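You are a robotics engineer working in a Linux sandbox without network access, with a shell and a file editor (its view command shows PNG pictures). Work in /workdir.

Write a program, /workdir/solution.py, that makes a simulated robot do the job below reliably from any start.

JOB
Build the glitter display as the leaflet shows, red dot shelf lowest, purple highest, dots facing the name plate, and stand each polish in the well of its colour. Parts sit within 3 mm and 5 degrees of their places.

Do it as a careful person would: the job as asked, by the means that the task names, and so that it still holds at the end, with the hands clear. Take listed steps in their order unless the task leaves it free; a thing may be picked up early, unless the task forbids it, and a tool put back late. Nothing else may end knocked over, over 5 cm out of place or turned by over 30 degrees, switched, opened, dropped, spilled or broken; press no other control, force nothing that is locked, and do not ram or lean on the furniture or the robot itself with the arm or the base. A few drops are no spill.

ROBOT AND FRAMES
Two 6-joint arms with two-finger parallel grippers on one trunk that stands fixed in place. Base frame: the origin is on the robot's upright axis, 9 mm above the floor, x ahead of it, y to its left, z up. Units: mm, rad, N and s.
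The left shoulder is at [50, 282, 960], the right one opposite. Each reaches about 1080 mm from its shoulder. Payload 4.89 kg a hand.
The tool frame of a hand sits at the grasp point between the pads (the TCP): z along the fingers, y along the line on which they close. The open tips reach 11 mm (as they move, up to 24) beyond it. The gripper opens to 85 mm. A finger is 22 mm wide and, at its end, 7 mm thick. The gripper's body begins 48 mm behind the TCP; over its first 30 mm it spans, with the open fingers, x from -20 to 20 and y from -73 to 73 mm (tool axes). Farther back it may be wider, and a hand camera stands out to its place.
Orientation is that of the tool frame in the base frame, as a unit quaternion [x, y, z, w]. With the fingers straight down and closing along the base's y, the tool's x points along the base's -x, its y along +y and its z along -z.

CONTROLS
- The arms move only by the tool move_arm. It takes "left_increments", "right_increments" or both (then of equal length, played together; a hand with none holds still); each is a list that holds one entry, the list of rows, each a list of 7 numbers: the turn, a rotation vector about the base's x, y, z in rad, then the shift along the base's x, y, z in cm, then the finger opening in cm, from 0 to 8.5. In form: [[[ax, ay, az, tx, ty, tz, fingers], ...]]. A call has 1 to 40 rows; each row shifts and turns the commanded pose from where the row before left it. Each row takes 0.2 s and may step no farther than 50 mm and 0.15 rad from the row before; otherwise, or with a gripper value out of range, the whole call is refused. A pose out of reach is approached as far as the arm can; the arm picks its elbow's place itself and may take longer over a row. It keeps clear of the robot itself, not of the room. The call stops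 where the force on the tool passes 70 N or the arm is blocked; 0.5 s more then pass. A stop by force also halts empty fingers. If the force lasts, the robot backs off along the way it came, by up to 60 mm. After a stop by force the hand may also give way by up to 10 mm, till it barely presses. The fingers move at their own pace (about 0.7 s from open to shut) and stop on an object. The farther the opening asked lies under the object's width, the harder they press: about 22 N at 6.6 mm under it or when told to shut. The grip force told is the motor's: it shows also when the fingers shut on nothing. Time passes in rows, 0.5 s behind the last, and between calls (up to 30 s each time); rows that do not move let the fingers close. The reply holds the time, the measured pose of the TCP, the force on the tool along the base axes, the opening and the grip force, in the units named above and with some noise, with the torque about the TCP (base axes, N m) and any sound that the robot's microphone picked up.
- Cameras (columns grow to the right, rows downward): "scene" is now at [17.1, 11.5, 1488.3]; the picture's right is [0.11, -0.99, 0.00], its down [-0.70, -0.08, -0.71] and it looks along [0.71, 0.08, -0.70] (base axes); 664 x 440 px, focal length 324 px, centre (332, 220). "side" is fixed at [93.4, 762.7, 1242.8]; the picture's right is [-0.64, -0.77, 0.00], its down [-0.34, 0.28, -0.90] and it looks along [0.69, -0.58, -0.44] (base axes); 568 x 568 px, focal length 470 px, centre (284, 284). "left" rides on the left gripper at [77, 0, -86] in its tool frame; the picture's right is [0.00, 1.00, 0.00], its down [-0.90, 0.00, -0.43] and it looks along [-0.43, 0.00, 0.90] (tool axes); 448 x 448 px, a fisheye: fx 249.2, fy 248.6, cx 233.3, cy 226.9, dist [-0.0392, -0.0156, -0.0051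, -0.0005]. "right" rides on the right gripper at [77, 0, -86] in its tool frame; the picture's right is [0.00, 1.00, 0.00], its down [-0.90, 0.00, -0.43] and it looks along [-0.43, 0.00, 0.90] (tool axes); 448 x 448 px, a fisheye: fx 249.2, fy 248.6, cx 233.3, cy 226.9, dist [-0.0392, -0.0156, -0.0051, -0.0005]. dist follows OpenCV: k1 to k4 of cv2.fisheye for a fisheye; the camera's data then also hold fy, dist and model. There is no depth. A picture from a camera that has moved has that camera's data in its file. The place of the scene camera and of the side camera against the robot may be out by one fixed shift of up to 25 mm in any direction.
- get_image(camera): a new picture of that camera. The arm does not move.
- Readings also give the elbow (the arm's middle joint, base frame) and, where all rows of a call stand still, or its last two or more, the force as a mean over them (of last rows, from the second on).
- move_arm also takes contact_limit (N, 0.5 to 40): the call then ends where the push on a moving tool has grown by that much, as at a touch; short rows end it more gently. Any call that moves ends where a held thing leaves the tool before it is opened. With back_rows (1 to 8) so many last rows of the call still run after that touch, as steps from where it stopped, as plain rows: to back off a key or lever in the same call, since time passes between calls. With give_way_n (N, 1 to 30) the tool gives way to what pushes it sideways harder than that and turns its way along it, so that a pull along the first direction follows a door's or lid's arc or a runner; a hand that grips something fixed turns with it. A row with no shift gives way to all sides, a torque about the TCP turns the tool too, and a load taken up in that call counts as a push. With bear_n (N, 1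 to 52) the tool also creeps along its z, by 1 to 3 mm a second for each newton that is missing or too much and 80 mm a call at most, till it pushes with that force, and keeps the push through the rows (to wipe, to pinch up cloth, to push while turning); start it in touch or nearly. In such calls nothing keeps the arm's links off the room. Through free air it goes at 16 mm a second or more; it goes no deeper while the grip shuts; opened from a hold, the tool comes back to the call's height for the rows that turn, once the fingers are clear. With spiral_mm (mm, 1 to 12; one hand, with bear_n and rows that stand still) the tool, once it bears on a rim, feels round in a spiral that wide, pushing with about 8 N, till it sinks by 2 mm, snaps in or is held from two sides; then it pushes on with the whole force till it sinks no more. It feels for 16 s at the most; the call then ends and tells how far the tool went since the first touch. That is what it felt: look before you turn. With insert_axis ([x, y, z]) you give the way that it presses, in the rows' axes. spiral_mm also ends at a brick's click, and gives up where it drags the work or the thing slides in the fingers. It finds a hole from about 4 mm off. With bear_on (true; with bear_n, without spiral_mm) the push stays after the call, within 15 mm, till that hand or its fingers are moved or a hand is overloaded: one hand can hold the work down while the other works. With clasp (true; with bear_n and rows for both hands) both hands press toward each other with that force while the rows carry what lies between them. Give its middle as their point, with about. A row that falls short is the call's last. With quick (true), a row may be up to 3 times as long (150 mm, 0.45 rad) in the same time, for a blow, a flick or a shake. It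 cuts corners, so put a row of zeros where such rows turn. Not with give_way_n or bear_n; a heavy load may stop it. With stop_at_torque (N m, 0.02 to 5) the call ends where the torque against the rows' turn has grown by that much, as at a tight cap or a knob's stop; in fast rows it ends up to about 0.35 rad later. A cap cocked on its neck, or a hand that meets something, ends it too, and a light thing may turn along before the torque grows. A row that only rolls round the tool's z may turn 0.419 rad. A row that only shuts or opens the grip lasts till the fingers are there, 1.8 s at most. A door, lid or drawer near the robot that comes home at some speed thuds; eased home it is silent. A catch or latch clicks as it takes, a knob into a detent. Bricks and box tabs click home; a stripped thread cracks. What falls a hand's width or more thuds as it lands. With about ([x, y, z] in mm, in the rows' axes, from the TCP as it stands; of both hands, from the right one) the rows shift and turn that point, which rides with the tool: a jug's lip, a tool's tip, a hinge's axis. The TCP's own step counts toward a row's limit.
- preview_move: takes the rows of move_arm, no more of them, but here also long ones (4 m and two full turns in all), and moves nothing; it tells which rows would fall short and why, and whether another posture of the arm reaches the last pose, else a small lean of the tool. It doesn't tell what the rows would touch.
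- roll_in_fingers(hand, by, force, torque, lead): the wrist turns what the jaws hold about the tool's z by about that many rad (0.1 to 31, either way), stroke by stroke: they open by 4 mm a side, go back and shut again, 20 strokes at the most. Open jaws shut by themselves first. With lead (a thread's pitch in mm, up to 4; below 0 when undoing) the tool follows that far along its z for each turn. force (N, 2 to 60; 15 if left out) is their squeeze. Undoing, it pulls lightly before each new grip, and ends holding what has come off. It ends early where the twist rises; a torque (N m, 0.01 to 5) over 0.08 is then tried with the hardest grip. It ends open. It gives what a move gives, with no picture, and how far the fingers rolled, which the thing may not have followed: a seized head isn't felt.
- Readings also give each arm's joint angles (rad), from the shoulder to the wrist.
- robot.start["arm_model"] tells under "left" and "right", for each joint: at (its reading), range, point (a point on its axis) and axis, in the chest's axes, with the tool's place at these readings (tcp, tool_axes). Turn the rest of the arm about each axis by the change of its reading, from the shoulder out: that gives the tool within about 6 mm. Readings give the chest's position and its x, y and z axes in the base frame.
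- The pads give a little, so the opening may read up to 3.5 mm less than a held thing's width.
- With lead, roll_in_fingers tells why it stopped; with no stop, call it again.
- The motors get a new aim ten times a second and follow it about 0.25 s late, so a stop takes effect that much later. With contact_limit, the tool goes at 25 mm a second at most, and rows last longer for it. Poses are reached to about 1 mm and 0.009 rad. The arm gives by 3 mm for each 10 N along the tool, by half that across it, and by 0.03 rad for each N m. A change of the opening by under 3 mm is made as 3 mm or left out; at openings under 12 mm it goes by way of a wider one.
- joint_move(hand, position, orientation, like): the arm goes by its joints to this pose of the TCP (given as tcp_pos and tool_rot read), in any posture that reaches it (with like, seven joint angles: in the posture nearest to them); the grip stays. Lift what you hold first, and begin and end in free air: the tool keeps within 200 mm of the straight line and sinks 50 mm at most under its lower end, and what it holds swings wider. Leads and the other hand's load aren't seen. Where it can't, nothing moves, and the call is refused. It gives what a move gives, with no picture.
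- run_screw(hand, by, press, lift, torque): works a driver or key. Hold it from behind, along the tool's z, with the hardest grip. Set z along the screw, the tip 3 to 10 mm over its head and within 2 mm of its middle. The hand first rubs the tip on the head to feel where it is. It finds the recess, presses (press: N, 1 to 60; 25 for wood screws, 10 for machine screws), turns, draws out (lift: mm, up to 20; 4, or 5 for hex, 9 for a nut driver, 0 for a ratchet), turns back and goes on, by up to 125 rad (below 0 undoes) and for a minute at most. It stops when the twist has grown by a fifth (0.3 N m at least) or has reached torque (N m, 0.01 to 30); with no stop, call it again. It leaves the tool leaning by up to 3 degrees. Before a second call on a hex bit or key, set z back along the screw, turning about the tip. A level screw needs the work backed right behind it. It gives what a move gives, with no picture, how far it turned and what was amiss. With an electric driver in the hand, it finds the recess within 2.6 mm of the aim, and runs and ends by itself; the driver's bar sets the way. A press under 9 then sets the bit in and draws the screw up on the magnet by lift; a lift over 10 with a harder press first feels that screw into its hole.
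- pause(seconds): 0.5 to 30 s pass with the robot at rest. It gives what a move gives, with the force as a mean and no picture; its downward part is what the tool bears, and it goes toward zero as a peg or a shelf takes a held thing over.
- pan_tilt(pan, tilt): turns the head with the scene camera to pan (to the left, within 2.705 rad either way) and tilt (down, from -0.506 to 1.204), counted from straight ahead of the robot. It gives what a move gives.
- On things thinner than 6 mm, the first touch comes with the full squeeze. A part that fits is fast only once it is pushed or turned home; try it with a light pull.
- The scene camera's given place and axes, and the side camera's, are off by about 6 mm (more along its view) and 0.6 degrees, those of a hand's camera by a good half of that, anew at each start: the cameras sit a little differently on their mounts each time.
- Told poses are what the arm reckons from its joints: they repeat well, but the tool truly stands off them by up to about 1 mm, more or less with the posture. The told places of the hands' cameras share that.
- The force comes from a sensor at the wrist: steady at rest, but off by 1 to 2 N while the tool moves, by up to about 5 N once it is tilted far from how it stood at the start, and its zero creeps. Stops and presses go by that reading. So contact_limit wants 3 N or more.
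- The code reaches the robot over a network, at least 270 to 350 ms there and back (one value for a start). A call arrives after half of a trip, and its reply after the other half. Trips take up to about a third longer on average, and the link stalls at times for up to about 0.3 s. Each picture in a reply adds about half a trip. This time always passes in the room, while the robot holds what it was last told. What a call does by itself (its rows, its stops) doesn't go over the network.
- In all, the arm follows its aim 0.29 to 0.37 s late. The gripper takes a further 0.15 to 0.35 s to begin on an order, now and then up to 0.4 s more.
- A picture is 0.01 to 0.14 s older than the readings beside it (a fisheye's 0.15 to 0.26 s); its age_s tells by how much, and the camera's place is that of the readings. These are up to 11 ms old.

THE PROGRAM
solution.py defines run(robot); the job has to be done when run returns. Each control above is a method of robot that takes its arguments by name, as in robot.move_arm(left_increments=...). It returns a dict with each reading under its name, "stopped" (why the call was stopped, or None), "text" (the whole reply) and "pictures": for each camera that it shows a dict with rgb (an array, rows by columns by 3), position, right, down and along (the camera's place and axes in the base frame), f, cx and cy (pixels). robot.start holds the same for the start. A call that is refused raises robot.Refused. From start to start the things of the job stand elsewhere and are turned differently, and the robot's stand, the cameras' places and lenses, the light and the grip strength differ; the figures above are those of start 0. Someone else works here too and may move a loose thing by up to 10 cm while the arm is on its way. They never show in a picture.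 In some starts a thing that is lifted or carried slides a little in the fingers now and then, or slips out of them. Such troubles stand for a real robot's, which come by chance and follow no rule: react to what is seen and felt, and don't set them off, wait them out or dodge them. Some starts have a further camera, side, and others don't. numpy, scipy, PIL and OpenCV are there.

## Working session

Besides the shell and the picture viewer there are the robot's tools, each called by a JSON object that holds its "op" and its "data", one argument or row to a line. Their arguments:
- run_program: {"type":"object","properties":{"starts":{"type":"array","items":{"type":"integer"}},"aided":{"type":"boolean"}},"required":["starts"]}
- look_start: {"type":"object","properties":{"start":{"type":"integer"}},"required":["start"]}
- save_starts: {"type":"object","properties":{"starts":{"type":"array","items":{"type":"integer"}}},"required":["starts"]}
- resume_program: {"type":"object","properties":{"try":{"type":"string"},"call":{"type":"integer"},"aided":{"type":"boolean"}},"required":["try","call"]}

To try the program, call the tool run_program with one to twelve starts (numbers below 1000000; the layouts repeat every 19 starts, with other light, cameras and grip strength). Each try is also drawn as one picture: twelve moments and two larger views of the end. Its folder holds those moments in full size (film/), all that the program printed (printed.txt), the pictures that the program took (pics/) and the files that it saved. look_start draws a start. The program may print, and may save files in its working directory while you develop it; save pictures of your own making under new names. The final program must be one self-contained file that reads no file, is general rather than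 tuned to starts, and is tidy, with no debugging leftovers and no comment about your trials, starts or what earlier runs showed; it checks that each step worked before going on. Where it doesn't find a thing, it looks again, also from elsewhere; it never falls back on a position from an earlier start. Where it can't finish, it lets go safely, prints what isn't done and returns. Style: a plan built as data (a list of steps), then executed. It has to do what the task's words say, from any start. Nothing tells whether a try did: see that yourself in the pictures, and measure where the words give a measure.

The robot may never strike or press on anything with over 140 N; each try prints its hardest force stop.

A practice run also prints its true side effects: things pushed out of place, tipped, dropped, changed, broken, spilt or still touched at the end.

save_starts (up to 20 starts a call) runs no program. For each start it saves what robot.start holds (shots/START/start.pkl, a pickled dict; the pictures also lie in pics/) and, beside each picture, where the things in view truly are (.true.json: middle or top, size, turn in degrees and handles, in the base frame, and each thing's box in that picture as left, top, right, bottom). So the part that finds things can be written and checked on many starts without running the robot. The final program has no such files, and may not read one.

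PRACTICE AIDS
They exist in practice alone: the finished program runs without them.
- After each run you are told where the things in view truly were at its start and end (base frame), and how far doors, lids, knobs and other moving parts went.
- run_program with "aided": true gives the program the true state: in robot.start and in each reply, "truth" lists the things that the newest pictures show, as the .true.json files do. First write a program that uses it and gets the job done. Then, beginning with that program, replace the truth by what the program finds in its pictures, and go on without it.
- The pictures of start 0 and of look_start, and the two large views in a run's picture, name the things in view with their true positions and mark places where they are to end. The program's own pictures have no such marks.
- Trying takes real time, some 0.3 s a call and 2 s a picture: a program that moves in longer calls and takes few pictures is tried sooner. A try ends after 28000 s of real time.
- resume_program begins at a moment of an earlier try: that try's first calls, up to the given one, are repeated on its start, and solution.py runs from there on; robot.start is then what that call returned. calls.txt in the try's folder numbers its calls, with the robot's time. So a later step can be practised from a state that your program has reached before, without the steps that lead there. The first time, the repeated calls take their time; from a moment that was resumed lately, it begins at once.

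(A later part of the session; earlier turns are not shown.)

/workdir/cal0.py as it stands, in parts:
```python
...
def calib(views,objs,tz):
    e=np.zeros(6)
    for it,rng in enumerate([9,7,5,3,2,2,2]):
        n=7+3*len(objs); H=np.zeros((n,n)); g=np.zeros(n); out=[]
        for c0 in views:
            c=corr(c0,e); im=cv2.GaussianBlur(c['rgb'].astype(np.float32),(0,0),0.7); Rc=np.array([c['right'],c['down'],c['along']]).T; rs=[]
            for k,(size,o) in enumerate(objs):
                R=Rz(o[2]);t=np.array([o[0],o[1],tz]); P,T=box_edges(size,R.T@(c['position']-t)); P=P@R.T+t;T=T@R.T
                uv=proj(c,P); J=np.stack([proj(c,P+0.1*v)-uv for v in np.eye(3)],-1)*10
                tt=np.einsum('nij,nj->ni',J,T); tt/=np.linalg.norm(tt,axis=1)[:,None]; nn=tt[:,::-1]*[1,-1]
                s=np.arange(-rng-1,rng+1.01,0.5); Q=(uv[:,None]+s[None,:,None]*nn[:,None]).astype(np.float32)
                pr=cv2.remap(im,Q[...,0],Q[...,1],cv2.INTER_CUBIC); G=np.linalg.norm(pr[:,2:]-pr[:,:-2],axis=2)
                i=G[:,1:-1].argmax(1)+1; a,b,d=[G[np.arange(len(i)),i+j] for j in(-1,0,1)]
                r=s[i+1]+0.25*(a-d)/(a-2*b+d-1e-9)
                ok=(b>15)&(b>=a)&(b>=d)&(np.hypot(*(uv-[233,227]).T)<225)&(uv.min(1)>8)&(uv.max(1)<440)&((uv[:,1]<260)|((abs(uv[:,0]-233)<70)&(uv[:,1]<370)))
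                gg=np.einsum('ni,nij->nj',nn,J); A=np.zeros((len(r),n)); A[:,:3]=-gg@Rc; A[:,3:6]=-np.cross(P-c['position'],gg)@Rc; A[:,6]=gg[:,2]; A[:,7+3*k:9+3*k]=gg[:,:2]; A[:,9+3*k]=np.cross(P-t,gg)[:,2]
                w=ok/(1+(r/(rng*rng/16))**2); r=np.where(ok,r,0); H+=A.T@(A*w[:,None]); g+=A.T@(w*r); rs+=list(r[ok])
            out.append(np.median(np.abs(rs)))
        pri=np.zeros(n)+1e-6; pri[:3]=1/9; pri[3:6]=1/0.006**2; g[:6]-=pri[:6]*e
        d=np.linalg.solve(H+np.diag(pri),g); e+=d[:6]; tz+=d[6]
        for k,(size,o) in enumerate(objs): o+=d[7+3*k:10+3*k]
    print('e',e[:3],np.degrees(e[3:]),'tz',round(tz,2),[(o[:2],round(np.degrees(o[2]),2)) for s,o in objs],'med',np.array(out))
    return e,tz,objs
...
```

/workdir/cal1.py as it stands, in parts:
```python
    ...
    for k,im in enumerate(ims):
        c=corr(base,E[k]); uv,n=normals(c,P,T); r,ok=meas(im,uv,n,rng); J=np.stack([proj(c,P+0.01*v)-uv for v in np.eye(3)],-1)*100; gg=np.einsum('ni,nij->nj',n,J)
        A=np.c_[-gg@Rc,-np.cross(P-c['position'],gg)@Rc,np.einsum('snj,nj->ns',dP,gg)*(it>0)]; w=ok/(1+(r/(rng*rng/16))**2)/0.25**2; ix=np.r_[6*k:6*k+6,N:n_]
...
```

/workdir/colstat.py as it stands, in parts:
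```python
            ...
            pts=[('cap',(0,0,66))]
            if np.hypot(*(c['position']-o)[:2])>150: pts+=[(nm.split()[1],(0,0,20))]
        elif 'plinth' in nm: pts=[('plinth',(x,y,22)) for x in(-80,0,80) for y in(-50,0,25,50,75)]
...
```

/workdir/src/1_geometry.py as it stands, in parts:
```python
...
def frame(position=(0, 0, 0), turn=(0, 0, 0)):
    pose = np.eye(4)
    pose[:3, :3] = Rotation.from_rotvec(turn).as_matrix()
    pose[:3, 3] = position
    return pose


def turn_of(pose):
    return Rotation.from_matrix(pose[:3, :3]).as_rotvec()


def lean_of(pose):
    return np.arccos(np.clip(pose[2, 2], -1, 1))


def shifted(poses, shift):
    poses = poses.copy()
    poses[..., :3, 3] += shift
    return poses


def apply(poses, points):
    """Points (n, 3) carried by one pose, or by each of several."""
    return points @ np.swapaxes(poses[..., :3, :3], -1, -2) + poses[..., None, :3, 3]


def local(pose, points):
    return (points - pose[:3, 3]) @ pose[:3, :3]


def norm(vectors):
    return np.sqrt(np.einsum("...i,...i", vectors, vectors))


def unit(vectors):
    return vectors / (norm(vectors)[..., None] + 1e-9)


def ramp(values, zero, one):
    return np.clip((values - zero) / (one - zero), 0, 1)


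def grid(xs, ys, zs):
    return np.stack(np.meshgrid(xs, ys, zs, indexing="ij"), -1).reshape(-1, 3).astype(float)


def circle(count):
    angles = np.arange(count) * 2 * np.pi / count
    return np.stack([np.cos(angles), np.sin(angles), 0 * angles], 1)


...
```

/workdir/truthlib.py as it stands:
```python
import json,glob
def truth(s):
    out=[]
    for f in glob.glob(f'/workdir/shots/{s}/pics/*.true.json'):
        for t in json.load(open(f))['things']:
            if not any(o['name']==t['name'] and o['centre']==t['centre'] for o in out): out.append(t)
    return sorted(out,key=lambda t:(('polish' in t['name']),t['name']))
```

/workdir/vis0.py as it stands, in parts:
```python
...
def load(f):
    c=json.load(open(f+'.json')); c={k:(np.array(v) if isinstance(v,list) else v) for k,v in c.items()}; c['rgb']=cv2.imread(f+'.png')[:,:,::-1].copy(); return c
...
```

```bash
cd /workdir && cat > src/2_shapes.py <<'E'
# ---------------------------------------------------------------------------------------------
# The kit. Each shape has its origin in the middle of its foot and its front towards -y.
# ---------------------------------------------------------------------------------------------

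ROWS = (("red", "silver", "navy"), ("gold", "green", "pink", "black"), ("purple", "orange", "teal"))
STEPS = ((-50, 22), (0, 50), (50, 78))
CHEEK_X, CHEEK_Y, PLATE_Y, SLOT_FLOOR = 113, 14.3, -82, 14
WELL_PITCH, WELL_RADIUS, WELL_FLOOR, WELL_RIM = 53.5, 18, 7, 14


def well_places(row):
    return (np.arange(len(row)) - (len(row) - 1) / 2) * WELL_PITCH


def well_outline(x, eye):
    """The border of the coloured floor of a well: its own edge, or the rim that hides it."""
    ring = circle(24)
    for z, other in ((WELL_FLOOR, WELL_RIM), (WELL_RIM, WELL_FLOOR)):
        points = WELL_RADIUS * ring + (x, 0, z)
        crossing = eye + (points - eye) * (eye[2] - other) / (eye[2] - z)
        shows = norm(crossing - (x, 0, other)) < WELL_RADIUS
        yield points[shows], np.cross(Z, ring)[shows], ring[shows]


class Rod:
    """An upright cone about (x, y), from radius r0 at height z0 to r1 at z1."""

    def __init__(self, x, y, z0, z1, r0, r1, colour, free_ends):
        self.ends = np.array([(x, y, z0), (x, y, z1)], float)
        self.radii, self.colour, self.free_ends = (r0, r1), colour, free_ends

    def distance(self, points):
        (x, y, z0), (_, _, z1) = self.ends
        z = points[..., 2]
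        across = np.hypot(points[..., 0] - x, points[..., 1] - y) - np.interp(z, (z0, z1), self.radii)
        along = np.maximum(z0 - z, z - z1)
        return np.where((across > 0) & (along > 0), np.hypot(across, along), np.maximum(across, along))

    def hides(self, eye, points):
        rays = eye - points
        nearest = np.sum((self.ends[0] - points)[:, :2] * rays[:, :2], 1) / (norm(rays[:, :2]) ** 2 + 1e-9)
        low, high = np.sort((self.ends[:, 2, None] - points[:, 2]) / (rays[:, 2] + 1e-9), 0)
        way = np.clip(np.clip(nearest, low, high), 0, 1)
        return self.distance(points + way[:, None] * rays) < 0.01

    def outline(self, eye):
        toward = unit((eye - self.ends[0]) * (1, 1, 0))
        away = (eye - self.ends[0]) @ toward
        height, flare = self.ends[1, 2] - self.ends[0, 2], self.radii[1] - self.radii[0]
        graze = (self.radii[0] + flare * (eye[2] - self.ends[0, 2]) / height) / (away + 1e-9)
        if abs(graze) < 0.8:
            share = np.linspace(0.1, 0.9, int(height / 4))[:, None]
            for side in (-1, 1):
                out = graze * toward + side * np.sqrt(1 - graze ** 2) * np.cross(Z, toward)
                along = height * Z + flare * out
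                yield self.ends[0] + self.radii[0] * out + share * along, along, out
        for end in self.free_ends:
            ring = circle(int(8 + 1.5 * self.radii[end]))
            face = Z if end else -Z
            ring = ring[(ring @ toward > graze) != ((eye - self.ends[end]) @ face > 0)]
            yield self.ends[end] + self.radii[end] * ring, np.cross(Z, ring), ring + face


class Block:
    """A row of boxes of one width, each given as (from y, to y, height)."""

    def __init__(self, width, steps, colour):
        half = width / 2
        self.colour = colour
        self.boxes = [np.array([(-half, y0, 0), (half, y1, z)], float) for y0, y1, z in steps]
        tops = [(0, y, z) for y0, y1, z in steps for y in (y0, y1)]
        corners = np.array([(0, steps[0][0], 0), *tops, (0, steps[-1][1], 0)], float)
        following = np.roll(corners, -1, 0)
        faces = unit(np.cross(X, following - corners))
        self.edges = []
        for i, (a, b) in enumerate(zip(corners, following)):
            for start, end, other in ((a - half * X, b - half * X, -X), (a + half * X, b + half * X, X),
                                      (a - half * X, a + half * X, faces[i - 1])):
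                along = unit(end - start)
                count = int(1.5 * np.sqrt(norm(end - start)))
                self.edges.append((np.linspace(start + 3 * along, end - 3 * along, count), along, faces[i], other))

    def distance(self, points):
        distances = []
        for low, high in self.boxes:
            beyond = np.maximum(low - points, points - high)
            inside = np.maximum(np.maximum(beyond[..., 0], beyond[..., 1]), beyond[..., 2])
            distances.append(norm(np.maximum(beyond, 0)) + np.minimum(inside, 0))
        return np.min(distances, 0)

    def hides(self, eye, points):
        hidden = np.zeros(len(points), bool)
        for box in self.boxes:
            ways = (box[:, None] - points) / (eye - points + 1e-9)
            hidden |= np.maximum(ways.min(0).max(1), 0) < np.minimum(ways.max(0).min(1), 1)
        return hidden

    def outline(self, eye):
        for points, along, face, other in self.edges:
            facing = [normal for normal in (face, other) if (eye - points[0]) @ normal > 0]
            if len(facing) == 1:
                yield points, along, face + other


@dataclass(eq=False)
class Shape:
    solids: list
    paint: dict             # colour -> points that show it
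    pinches: list           # (point between the pads, closing axis, width, cost)
    rests: list             # the ways in which it can lie on the table, upright first
    symmetry: int = 1       # turns about z that look alike; 0 for a round thing
    depth: float = 8        # how far it sinks into its seat
    wells: tuple = ()
    skin: np.ndarray = field(init=False)

    def __post_init__(self):
        skin = []
        for solid in self.solids:
            if isinstance(solid, Rod):
                skin += [end + radius * circle(8) for end, radius in zip(solid.ends, solid.radii)]
            else:
                skin += [grid(*(np.linspace(a, b, 2 + int((b - a) / 24)) for a, b in box.T)) for box in solid.boxes]
        self.skin = np.concatenate(skin)

    def distance(self, points):
        return np.min([solid.distance(points) for solid in self.solids], 0)

    def hides(self, eye, points):
        return np.any([solid.hides(eye, points) for solid in self.solids], 0)

    def outline(self, eye):
        """Points of the outline seen from eye, with tangent, outward direction and inner colour."""
        lines = [(*line, solid.colour) for solid in self.solids for line in solid.outline(eye)]
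        if eye[2] > 40:
            lines += [(*line, colour) for x, colour in zip(well_places(self.wells), self.wells)
                      for line in well_outline(x, eye)]
        points, tangents, outward = (np.concatenate([np.broadcast_to(line[i], line[0].shape) for line in lines])
                                     for i in range(3))
        return points, tangents, outward, np.concatenate([np.full(len(line[0]), line[3]) for line in lines])


def plinth_shape():
    paint = {"wood": grid(np.linspace(-131, 131, 7), np.linspace(-96, 96, 5), [20]),
             "no wood": np.r_[grid([-146, 146], range(-90, 91, 45), [20]), grid(range(-120, 121, 60), [-111, 111], [20])]}
    return Shape([Block(274, [(-102, 102, 22)], "wood")], paint, [], [frame()])


def cheek_shape():
    solids = [Block(16, [(y - 25, y + 25, z) for y, z in STEPS], "wood")]
    solids += [Rod(0, y, z, z + 12.6, 4, 4, "peg", [1]) for y, z in STEPS]
    paint = {"wood": np.concatenate([grid([-4, 4], [y - 20, y + 20], [4, z - 4]) for y, z in STEPS]),
             "peg": np.array([(0, y, z + 8.0) for y, z in STEPS])}
    faces = [(-50, 11), (-12, 36), (10, 36), (38, 40), (38, 64), (50, 64), (63, 64)]
    pinches = [((0, y, z), X, 16, (y - 19) ** 2 / 3000) for y, z in faces] + [((0, 50, 68), Y, 50, 2.0)]
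    rests = [frame()] + [frame(8 * Z, side * np.pi / 2 * Y) for side in (-1, 1)]
    return Shape(solids, paint, pinches, rests)


def shelf_shape(row):
    paint = {colour: 9 * circle(4) + (x, 0, 11) for x, colour in zip(well_places(row), row)}
    paint["wood"] = np.r_[grid([-122, -102, 102, 122], [-17, 17], [14]), grid(well_places(row[1:]), [-17, 17], [14])]
    paint["no wood"] = np.r_[grid(range(-120, 121, 80), [-33, 33], [14]), grid([-136, 136], [-12, 12], [14])]
    pinches = [((x, 0, 8), Y, 48, x ** 2 / 1200) for x in range(-60, 61, 15)]
    return Shape([Block(254, [(-24, 24, 16)], "wood")], paint, pinches, [frame()], depth=13, wells=row)


def plate_shape():
    paint = {"white": grid(np.linspace(-54, 54, 10), [-2, 2], [29]),
             "no white": np.r_[grid(np.linspace(-54, 54, 5), [-14, 14], [29]), grid([-68, 68], [-2, 2], [29])]}
    pinches = [((x, 0, 22), Y, 12, x ** 2 / 1500) for x in range(-45, 46, 15)]
    return Shape([Block(120, [(-6, 6, 30)], "white")], paint, pinches, [frame()], symmetry=2)


def polish_shape(colour):
    solids = [Rod(0, 0, 6.5, 41, 16.3, 14.6, colour, [0]), Rod(0, 0, 44, 82, 9.4, 8.4, "black", [1])]
    paint = {"cap": grid([0], [0], [56, 66, 76]), colour: np.concatenate([11 * circle(6) + z * Z for z in (12, 26)])}
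    shape = Shape(solids, paint, [((0, 0, 67), Y, 18.5, 0)], [frame(), frame(17 * Z, 1.62 * Y)], symmetry=0, depth=9)
    shape.skin = np.r_[shape.skin, 17 * circle(8)]
    return shape


@dataclass(eq=False)
class Part:
    name: str
    shape: Shape
    pose: np.ndarray = None     # None while it is not known where the part is
    base: "Part" = None         # the part that it has been seated in
    seat: np.ndarray = None     # its pose in that part


E
cat > src/3_hand.py <<'E'
# ---------------------------------------------------------------------------------------------
# The hand, in the tool frame
# ---------------------------------------------------------------------------------------------

# Straight edges of one half of the open gripper, with the background to one side of each.
GRIPPER_EDGES = np.array([
    (-10.85, -42.78, 5.00, -10.90, -42.78, -22.00), (6.00, -42.61, 10.13, -6.01, -42.67, 10.26),
    (10.70, -48.60, 7.72, 10.62, -44.38, 7.54), (17.02, -28.82, -68.82, 17.02, -38.43, -57.54),
    (10.18, -13.01, -49.22, 10.17, -8.61, -49.21), (10.25, -5.39, -49.92, 10.06, -2.09, -50.71),
    (11.82, -71.85, -58.98, 11.78, -73.98, -43.11), (-11.94, -61.62, -46.02, -11.80, -59.19, -64.02),
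    (7.25, -66.39, -33.94, 7.17, -62.07, -32.28), (7.74, -36.89, -73.99, 7.70, -33.47, -69.22),
    (6.91, -56.18, -21.71, 7.02, -56.06, -4.09)]).reshape(-1, 2, 3)
WIDE = 85


def fingertip(opening):
    """How far the fingertips reach beyond the TCP."""
    return np.sqrt(57.5 ** 2 - (opening / 2 - 5.7) ** 2) - 33


def hand_balls(opening):
    """Centres and radii of balls that fill the fingers, the gripper, its camera and the wrist."""
    y, tip = opening / 2, fingertip(opening)
    knuckle, heel = np.array([0, y + 7.5, tip - 44.5]), np.array([0, y + 25.5, tip - 51])
    finger = [(grid([-7.5, 0, 7.5], [y + 3.8], tip - np.array([3.6, 12, 23, 34])), 3.8),
              (grid([0], [y + 7], tip - np.array([15, 25, 35])), 7),
              (np.linspace(heel, (0, 60, -78), 4)[1:], 13),
              (grid([-6, 6], [y + 17, y + 25.5], [tip - 49]), 7.5),
              (grid([0], [10], [-60]), 12), (grid([0], [24], [-80]), 20)]
    finger += [(np.linspace(knuckle, (0, 16, -75), 4) + x * X, 6.5) for x in (-11, 11)]
    groups = finger + [(centres * (1, -1, 1), radius) for centres, radius in finger]
    groups += [(grid([0], [0], [-108]), 36), (grid([0], [0], [-135, -170, -205, -242, -265]), 43),
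               (grid([50], [0], [-112]), 15), (grid([78], [0], [-97]), 26)]
    return (np.concatenate([centres for centres, _ in groups]),
            np.concatenate([np.full(len(centres), radius) for centres, radius in groups]))


E
cat > src/4_vision.py <<'E'
# ---------------------------------------------------------------------------------------------
# Seeing
# ---------------------------------------------------------------------------------------------

# Directions in the plane of log(red / green) and log(blue / green), in degrees.
HUES = {"red": -1, "pink": 30, "purple": 58, "navy": 100, "teal": 179, "green": -143, "gold": -78, "orange": -41}
FLAT = np.array([30, 30, 0.7, 1e-4, 1e-4, 0.3])     # how free a fit is in each of the six directions


def camera_pose(picture):
    pose = frame(picture["position"])
    pose[:3, :3] = Rotation.from_matrix(np.c_[picture["right"], picture["down"], picture["along"]]).as_matrix()
    return pose


def sample(image, pixels, mode=cv2.INTER_LINEAR):
    maps = np.float32(pixels if pixels.ndim == 3 else pixels[None])
    values = cv2.remap(image, maps, None, mode)
    return values if pixels.ndim == 3 else values[0]


class View:
    """One picture of a hand's fisheye camera, with the table's white divided out."""

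    def __init__(self, picture, tool, mount, opening):
        self.tool, self.camera = tool, tool @ mount
        self.centre = np.array([picture["cx"], picture["cy"]])
        self.focal = np.array([picture["f"], picture["fy"]])
        self.bend = [*picture["dist"][::-1], 1]
        rgb = cv2.GaussianBlur(np.float32(picture["rgb"]), (0, 0), 0.7)
        least = rgb.min(2)
        self.rgb = rgb / np.median(rgb[least >= np.percentile(least, 88)], 0)
        self.maps = {}
        self.clear = np.zeros(least.shape, np.uint8)
        cv2.circle(self.clear, self.centre.astype(int), int(0.98 * picture["f"]), 1, -1)
        centres, radii = hand_balls(opening)
        for centre, radius in zip(apply(tool, centres[:-2]), radii):
            size = picture["f"] * np.arcsin(min(1, radius / norm(centre - self.eye)))
            cv2.circle(self.clear, self.project(centre).astype(int), int(size + 4), 0, -1)
        self.clear = cv2.morphologyEx(self.clear, cv2.MORPH_OPEN, np.ones((13, 13), np.uint8))
        self.clear[[0, 1, 2, -3, -2, -1]] = self.clear[:, [0, 1, 2, -3, -2, -1]] = 0

    @property
    def eye(self):
        return self.camera[:3, 3]

    def project(self, points):
        seen = local(self.camera, points)
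        aside = norm(seen[..., :2]) + 1e-9
        angle = np.minimum(np.arctan2(aside, seen[..., 2]), 1.35)
        return self.centre + self.focal * seen[..., :2] * (angle * np.polyval(self.bend, angle ** 2) / aside)[..., None]

    def shows(self, pixels):
        return sample(self.clear, pixels, cv2.INTER_NEAREST) > 0

    def map(self, colour):
        """How much each pixel looks like the colour, from 0 to 1."""
        if colour not in self.maps:
            self.maps[colour] = 1 - self.map(colour[3:]) if colour.startswith("no ") else np.float32(self.rate(colour))
        return self.maps[colour]

    def rate(self, colour):
        red, green, blue = np.log(self.rgb + 0.05).transpose(2, 0, 1)
        chroma, hue = np.hypot(red - green, blue - green), np.degrees(np.arctan2(blue - green, red - green))
        bright = self.rgb.max(2)

        def near(angle, width):
            return ramp(np.abs((hue - angle + 180) % 360 - 180), width + 9, width)

        if colour in ("black", "cap"):
            return ramp(bright, 0.45 if colour == "black" else 0.32, 0.18) * ramp(chroma, 0.36, 0.22)
        if colour == "wood":
            return near(-42, 20) * ramp(chroma, 0.1, 0.25) * ramp(chroma, 1.25, 1.0) * ramp(self.rgb[..., 2], 0.75, 0.55)
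        if colour == "peg":
            stands_out = self.rgb[..., 1] / (cv2.erode(self.rgb[..., 1], np.ones((19, 19), np.uint8)) + 0.02)
            return near(-60, 8) * ramp(chroma, 0.12, 0.24) * ramp(chroma, 0.8, 0.62) * ramp(stands_out, 1.3, 1.8)
        if colour == "silver":
            return ramp(chroma, 0.25, 0.15) * ramp(bright, 0.25, 0.4) * (0.3 + 0.7 * ramp(blue - green, 0.005, 0.035))
        table = ramp(chroma, 0.13, 0.07) * ramp(bright, 0.35, 0.5)
        if colour == "table":
            return table
        if colour == "white":
            light = self.rgb[..., 0]
            around = cv2.blur(light * table, (61, 61)) / (cv2.blur(table, (61, 61)) + 1e-3)
            return table * ramp(light / (around + 1e-3), 1.02, 1.14)
        vivid = ramp(chroma + bright, 1.3, 1.6) if colour == "orange" else ramp(chroma, 0.3, 0.6)
        return near(HUES[colour], 10) * vivid

    def find_edges(self, pixels, normals, colours, reach):
        """For each pixel, the offset along its normal to the likeliest edge, and that edge's strength."""
        offsets = np.arange(-reach - 2, reach + 2.1, 0.5)
        lines = pixels[:, None] + offsets[:, None] * normals[:, None]
        rgb = sample(self.rgb, lines, cv2.INTER_CUBIC)
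        slope = norm(rgb[:, 4:-2] - rgb[:, 2:-4])
        strength = slope / (norm(rgb[:, 3:-3]) + 0.25)
        for colour in set(colours):
            chosen = colours == colour
            likeness = sample(self.map(colour), lines[chosen])
            inside, outside = likeness[:, :-6], likeness[:, 6:]
            strength[chosen] *= 0.15 + 0.35 * inside + 0.5 * np.maximum(inside - outside, 0)
        strength[colours == "white"] *= 3
        peaks = (slope[:, 1:-1] >= slope[:, :-2]) & (slope[:, 1:-1] > slope[:, 2:])
        strength = np.where(peaks, strength[:, 1:-1], 0)
        best = np.argmax(strength / (1 + (offsets[4:-4] / reach) ** 2), 1)
        rows = np.arange(len(best))
        before, at, after = (slope[rows, best + i] for i in range(3))
        between = np.clip(0.25 * (before - after) / (before - 2 * at + after - 1e-9), -0.25, 0.25)
        return offsets[best + 4] + between, ramp(strength[rows, best], 0.015, 0.12)

    def image_normals(self, points, tangents):
        """Pixels, unit normals there, and how the pixel moves along its normal when the point moves."""
        pixels = self.project(points)
        change = np.stack([self.project(points + 0.01 * axis) - pixels for axis in (X, Y, Z)], -1) / 0.01
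        normals = unit(np.einsum("nij,nj->ni", change, tangents))[:, ::-1] * (1, -1)
        return pixels, normals, np.einsum("ni,nij->nj", normals, change)

    def unhidden(self, points, parts):
        free = self.shows(self.project(points))
        for part in parts:
            free &= ~part.shape.hides(local(part.pose, self.eye), local(part.pose, points))
        return free


def calibrate(pictures, mount):
    """The camera's true pose on the hand, from the outline of the open gripper."""
    blend = dict(pictures[0], rgb=np.percentile([picture["rgb"] for picture in pictures], 75, axis=0))
    view = View(blend, frame(), mount, WIDE)
    edges = np.r_[GRIPPER_EDGES, (GRIPPER_EDGES * (1, -1, 1))[:, ::-1]]
    points = np.concatenate([np.linspace(a, b, 8) for a, b in edges])
    tangents = np.repeat(edges[:, 1] - edges[:, 0], 8, 0)
    shifts = grid(*[np.arange(-12, 12.1, 1)] * 3)
    pixels, light = view.project(points - shifts[:, None]), np.log(view.rgb.mean(2) + 0.06)
    normals = view.image_normals(points, tangents)[1]
    contrast = sample(light, pixels + 4 * normals) - sample(light, pixels - 4 * normals)
    view.camera = shifted(view.camera, shifts[np.argmax(contrast.mean(1))])
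    for reach in (6, 5, 4, 3, 2, 2):
        pixels, normals, pull = view.image_normals(points, tangents)
        miss, strength = view.find_edges(pixels, normals, np.full(len(points), "black"), reach)
        weight = np.sqrt(strength / (1 + (16 * miss / reach ** 2) ** 2))
        rows = -np.c_[pull, np.cross(points - view.eye, pull)]
        view.camera = nudged(view.camera, np.linalg.lstsq(rows * weight[:, None], miss * weight)[0], frame(view.eye))
    return view.camera


def nudged(pose, change, pivot):
    """The pose after a shift and a turn that are given in the frame of the pivot."""
    return pivot @ frame(change[:3], change[3:6]) @ inverse(pivot) @ pose


@dataclass
class Fit:
    pose: np.ndarray
    seen: float = 0         # share of the outline that lies in view
    edges: float = 0        # share of that which is borne out by the pictures
    paint: float = 0        # how well the colours agree

    @property
    def score(self):
        return self.edges * self.paint


def fit_pose(shape, guess, views, others=(), freedom=FLAT, pivot=None, reaches=(7, 5, 3, 2, 2)):
    """Moves the shape from the guess until its outline lies on the edges in the pictures."""
    pose, total = guess, np.zeros(7)
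    pivot = frame(guess[:3, 3]) if pivot is None else pivot
    stiffness = np.r_[freedom, 0.4] ** -2.0     # the seventh unknown is a swelling of the outline, in pixels
    masks = {}
    for reach in reaches:
        found, shares = [], []
        for view in views:
            eye = local(pose, view.eye)
            points, tangents, outward, colours = shape.outline(eye)
            keep = ~shape.hides(eye, points + 0.6 * outward) | np.isin(colours, shape.wells)
            points, colours = apply(pose, points[keep]), colours[keep]
            tangents, outward = tangents[keep] @ pose[:3, :3].T, outward[keep] @ pose[:3, :3].T
            keep = view.unhidden(points + outward, others)
            shares.append(keep.mean())
            if keep.sum() >= 6:
                pixels, normals, pull = view.image_normals(points[keep], tangents[keep])
                side = np.sign(np.sum(pull * outward[keep], 1))[:, None]
                miss, strength = view.find_edges(pixels, normals * side, colours[keep], reach)
                pull = pull * side @ pivot[:3, :3]
                found.append(np.c_[pull, np.cross(local(pivot, points[keep]), pull), np.ones(len(miss)), miss, strength])
        if not found:
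            return Fit(guess)
        found = np.concatenate(found)
        rows, miss, strength = found[:, :7], found[:, 7], found[:, 8]
        weighted = rows * (strength / (1 + (10 * miss / reach ** 2) ** 2))[:, None] / 0.6 ** 2
        change = np.linalg.solve(weighted.T @ rows + np.diag(stiffness), weighted.T @ miss - stiffness * total)
        total += change
        pose = nudged(pose, change, pivot)
    borne_out = np.mean((np.abs(miss - rows @ change) < 1) & (strength > 0.05))
    return Fit(pose, max(shares), borne_out, paint_score(shape, pose, views, others))


def paint_score(shape, pose, views, others):
    scores = []
    for colour, points in shape.paint.items():
        points = apply(pose, points)
        values = np.concatenate([sample(view.map(colour), view.project(points))[view.unhidden(points, others)]
                                 for view in views])
        if len(values):
            scores.append(values.mean())
    return np.prod(scores) ** (1 / len(scores)) if scores else 0


class Chart:
    """What several views show of a stretch of the table, as maps from above."""
    CELL = 3

    def __init__(self, views, low, high):
        self.views, self.low = views, np.array(low, float)
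        xs, ys = (np.arange(a, b, self.CELL) for a, b in zip(low, high))
        self.points = grid(xs, ys, [0]).reshape(len(xs), len(ys), 3)
        self.layers = {}

    def samples(self, colour, z):
        for view in self.views:
            pixels = view.project(self.points + z * Z)
            steep = (view.eye[2] - z) / norm(self.points + z * Z - view.eye)
            yield sample(view.map(colour), pixels), view.shows(pixels) * steep ** 4

    def layer(self, colour, z):
        if (colour, z) not in self.layers:
            values, weights = np.swapaxes(list(self.samples(colour, z)), 0, 1)
            self.layers[colour, z] = np.float32(np.sum(values * weights, 0) / (weights.sum(0) + 1e-6))
        return self.layers[colour, z]

    def disagreement(self, colour, z):
        mean = self.layer(colour, z)
        return sum(np.sum((values - mean) ** 2 * weights) for values, weights in self.samples(colour, z))

    def match(self, shape, pose):
        """How well the colours agree with the shape in this pose, when it is put at each cell."""
        score = 1
        for colour, points in shape.paint.items():
            total = 0
            for x, y, z in apply(pose, points):
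                layer = self.layer(colour, 2 * round(z / 2))
                slide = np.array([[1, 0, -y / self.CELL], [0, 1, -x / self.CELL]])
                total = total + cv2.warpAffine(layer, slide, layer.shape[::-1], flags=cv2.INTER_NEAREST)
            score = score * total / len(points)
        return score ** (1 / len(shape.paint))

    def candidates(self, shape, rests, table, count):
        found = []
        for rest in rests:
            turns = 1 if not shape.symmetry and lean_of(rest) == 0 else 90 // max(shape.symmetry, 1)
            for yaw in np.radians(4) * np.arange(turns):
                pose = frame(table * Z, yaw * Z) @ rest
                score = cv2.GaussianBlur(self.match(shape, pose), (3, 3), 0)
                for _ in range(3):
                    _, best, _, cell = cv2.minMaxLoc(score)
                    found.append((best, shifted(pose, self.points[cell[::-1]])))
                    cv2.circle(score, cell, 7, 0, -1)
        chosen = []
        for score, pose in sorted(found, key=lambda entry: -entry[0]):
            if score > 0.2 and len(chosen) < count and all(gap(shape, pose, other) > 20 for other in chosen):
                chosen.append(pose)
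        return chosen


def gap(shape, pose, other):
    """The farthest that any point of the shape lies apart in the two poses."""
    points = shape.skin if shape.symmetry else shape.skin * Z
    return norm(apply(pose, points) - apply(other, points)).max()


E
cat > build.py <<'E'
import glob,sys
src=''.join(open(f).read() for f in sorted(glob.glob('/workdir/src/[0-9]*.py'))).rstrip()+'\n'
open('/workdir/core.py','w').write(src)
if len(sys.argv)>1:
    open('/workdir/solution.py','w').write(src+(open('/workdir/tail.py').read() if sys.argv[1]=='dev' else ''))
E
cat > t_det.py <<'E'
import sys,pickle,time
from core import *
from truthlib import truth
np.set_printoptions(suppress=True,precision=2,linewidth=200)
for s in map(int,sys.argv[1:]):
    t0=time.time()
    st=pickle.load(open(f'shots/{s}/start.pkl','rb')); pics=pickle.load(open(f'runs/005_start{s}/survey.pkl','rb')); views=[]
    for h in('left','right'):
        tool=frame(st[h+'_tcp_pos'],Rotation.from_quat(st[h+'_tool_rot']).as_rotvec()); M0=inverse(tool)@camera_pose(st['pictures'][h])
        ps=[p for k,p in pics if k==h]; M=calibrate(ps,M0)
        views+=[View(p,camera_pose(p)@inverse(M0),M,85) for p in ps]
    T=truth(s); tz=T[0]['foot_top_z'][0]
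    ch=Chart(views,(700,-300),(1050,450)); zs=np.arange(680,820,10); d=[ch.disagreement('wood',z) for z in zs]; z0=zs[np.argmin(d)]-15
    print('==',s,'table',tz,z0,round(time.time()-t0,1))
    ch=Chart(views,(500,-750),(1250,900)); table=z0; known=[]
    for name,sh in [('plinth',plinth_shape())]+[(r[0]+' dot',shelf_shape(r)) for r in ROWS]+[('cheek',cheek_shape())]+[(c+' glit',polish_shape(c)) for r in ROWS for c in r]+[('plate',plate_shape())]:
        t0=time.time(); C=ch.candidates(sh,sh.rests[:1],table,4); t1=time.time(); out=[]
        fr=FLAT.copy()
        if name=='plinth': fr[2]=20
        fits=[]
        for c in C:
            vs=sorted(views,key=lambda v:norm(v.eye-c[:3,3])+1000*(1-v.shows(v.project(apply(c,sh.skin))).mean()))[:4]
            f=fit_pose(sh,c,vs,known,fr); fits.append(f)
        fits.sort(key=lambda f:-f.score)
        for f in fits:
            tt=[t for t in T if name in t['name']]; e=''
            if tt:
                t=min(tt,key=lambda t:norm(f.pose[:2,3]-t['centre'][:2])); e=np.r_[f.pose[:3,3]-[*t['centre'][:2],tz],(np.degrees(turn_of(f.pose)[2])-t['yaw']+180)%360-180][:4 if sh.symmetry else 3].round(1).tolist()
                if norm(np.array(e[:2]))>15: e=int(norm(np.array(e[:2])))
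            out.append(f'{e} {f.edges:.2f} {f.paint:.2f}')
        if name=='plinth': table=fits[0].pose[2,3]
        if fits: known+=[Part(name,sh,f.pose) for f in fits[:1+(name=='cheek')]]
        print(f'{name:12s}{t1-t0:.1f} {time.time()-t1:.1f}',' | '.join(out))
E
python3 build.py; python3 t_det.py 1 3
```

```text
== 1 table 750.0 745 2.1
plinth      1.0 0.1 [-1.5, 0.6, 0.7, 0.2] 0.95 0.97 | [-1.5, 0.6, 0.7, -179.8] 0.95 0.97 | 32 0.60 0.80 | 32 0.60 0.80
red dot     1.8 0.1 [-0.5, -0.0, -0.6, -0.2] 0.91 0.98 | [-0.5, -0.0, -0.6, -0.2] 0.91 0.98 | [-0.2, -0.1, -1.5, 9.0] 0.41 0.77 | [-0.6, -0.1, -0.9, -14.0] 0.36 0.61
gold dot    2.1 0.2 [-0.9, 0.3, -0.6, 0.4] 0.89 0.98 | [-0.8, 0.4, -0.6, 0.9] 0.86 0.98 | [-0.9, -1.5, -0.3, -2.7] 0.48 0.92 | [13.1, -0.7, -0.1, 0.4] 0.35 0.53
purple dot  1.7 0.1  0.96 0.98 |  0.95 0.98 |  0.95 0.98 |  0.68 0.98
cheek       1.7 0.2 [-0.5, -0.4, -0.4, 0.1] 0.89 0.97 | [-0.6, -0.1, 0.3, 0.1] 0.92 0.94 | [-1.3, 1.9, 1.8, 2.8] 0.51 0.94 | 48 0.25 0.51
red glit    0.7 0.0 [-1.1, 0.2, -2.9] 0.77 0.92
silver glit 0.2 0.1 [-1.7, 0.1, -1.6] 0.60 0.93 | [-5.7, -0.7, -0.9] 0.49 0.94 | 141 0.17 0.35
navy glit   0.2 0.0 [-1.1, -0.7, 0.2] 0.65 0.90
gold glit   0.2 0.1 [-0.8, 0.1, -0.3] 0.68 0.98 | 18 0.29 0.45 | 18 0.23 0.32
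green glit  0.2 0.1 [-0.4, -0.0, 0.1] 0.71 0.84
pink glit   0.2 0.1 [-0.6, -0.2, -1.4] 0.68 0.93 | 481 0.17 0.13
black glit  0.1 0.2 [-0.9, -0.2, -1.5] 0.70 0.93 | [-7.2, 3.9, 0.9] 0.40 0.77 | 419 0.70 0.00
purple glit 0.2 0.1 [-0.6, 0.2, -0.2] 0.67 0.86
orange glit 0.2 0.1 [-0.1, -0.2, -0.4] 0.65 0.80
teal glit   0.2 0.1 [-0.7, 0.1, -0.4] 0.61 0.94
plate       0.8 0.3 [-1.3, -0.1, -0.2, 179.6] 0.74 0.99 | 18 0.57 0.83 | 20 0.54 0.84 | 498 0.28 0.66
== 3 table 743.0 745 2.1
plinth      1.2 0.1 [-1.8, 0.2, 1.6, 179.6] 0.99 1.00 | [-1.8, 0.2, 1.6, -0.4] 0.99 1.00 | [-1.8, 0.2, 1.6, 179.6] 0.99 1.00 | [-1.8, 0.2, 1.6, -0.4] 0.99 1.00
red dot     1.9 0.1 [-1.5, -0.4, -0.0, -0.2] 0.93 0.99 | [-1.5, -0.3, 0.0, -0.2] 0.92 0.99 | [-1.2, 0.2, -0.4, -7.3] 0.40 0.79 | [-0.5, -2.8, -0.6, 13.0] 0.30 0.60
gold dot    2.1 0.2 [-1.6, -0.6, -0.1, 0.0] 0.91 0.99 | [-1.5, -0.6, -0.2, 0.1] 0.90 0.99 | [-1.5, -0.6, -0.3, -0.2] 0.90 0.99 | [-1.6, -3.3, 1.1, 13.5] 0.21 0.52
purple dot  1.8 0.1  0.94 0.98 |  0.94 0.98 |  0.38 0.86 |  0.31 0.65
cheek       1.8 0.2 [-1.5, 0.0, 1.3, 0.3] 0.95 0.98 | [-0.9, 0.5, 1.3, -0.3] 0.88 0.98 | 18 0.45 0.71 | 602 0.09 0.60
red glit    0.8 0.1 [-0.9, 0.3, 0.9] 0.71 0.87 | 22 0.27 0.35
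silver glit 0.1 0.1 [-0.7, 0.4, 0.2] 0.59 0.75 | 71 0.68 0.29 | 140 0.70 0.11
navy glit   0.2 0.0 [-1.3, 1.1, 0.3] 0.61 0.80
gold glit   0.2 0.0 [-0.5, 1.0, 0.0] 0.71 0.87
green glit  0.2 0.1 [-1.1, 0.9, 1.4] 0.65 0.78
pink glit   0.2 0.1 [-1.9, 1.0, 0.4] 0.64 0.91 | 490 0.21 0.31
black glit  0.1 0.2 [-0.8, 1.1, 1.1] 0.65 0.80 | 63 0.61 0.00 | 71 0.38 0.00
purple glit 0.2 0.1 [-1.5, 0.3, -0.7] 0.74 0.92
orange glit 0.1 0.1 [-1.5, 0.6, 1.0] 0.63 0.87
teal glit   0.1 0.2 [-1.4, 0.2, 1.4] 0.78 0.98 | [-1.7, 0.2, -0.6] 0.71 0.99 | 761 0.19 0.11
plate       0.6 0.2 [-1.9, 0.5, 0.9, 0.2] 0.57 0.91 | 29 0.31 0.75 | 23 0.29 0.79 | 50 0.20 0.70
```

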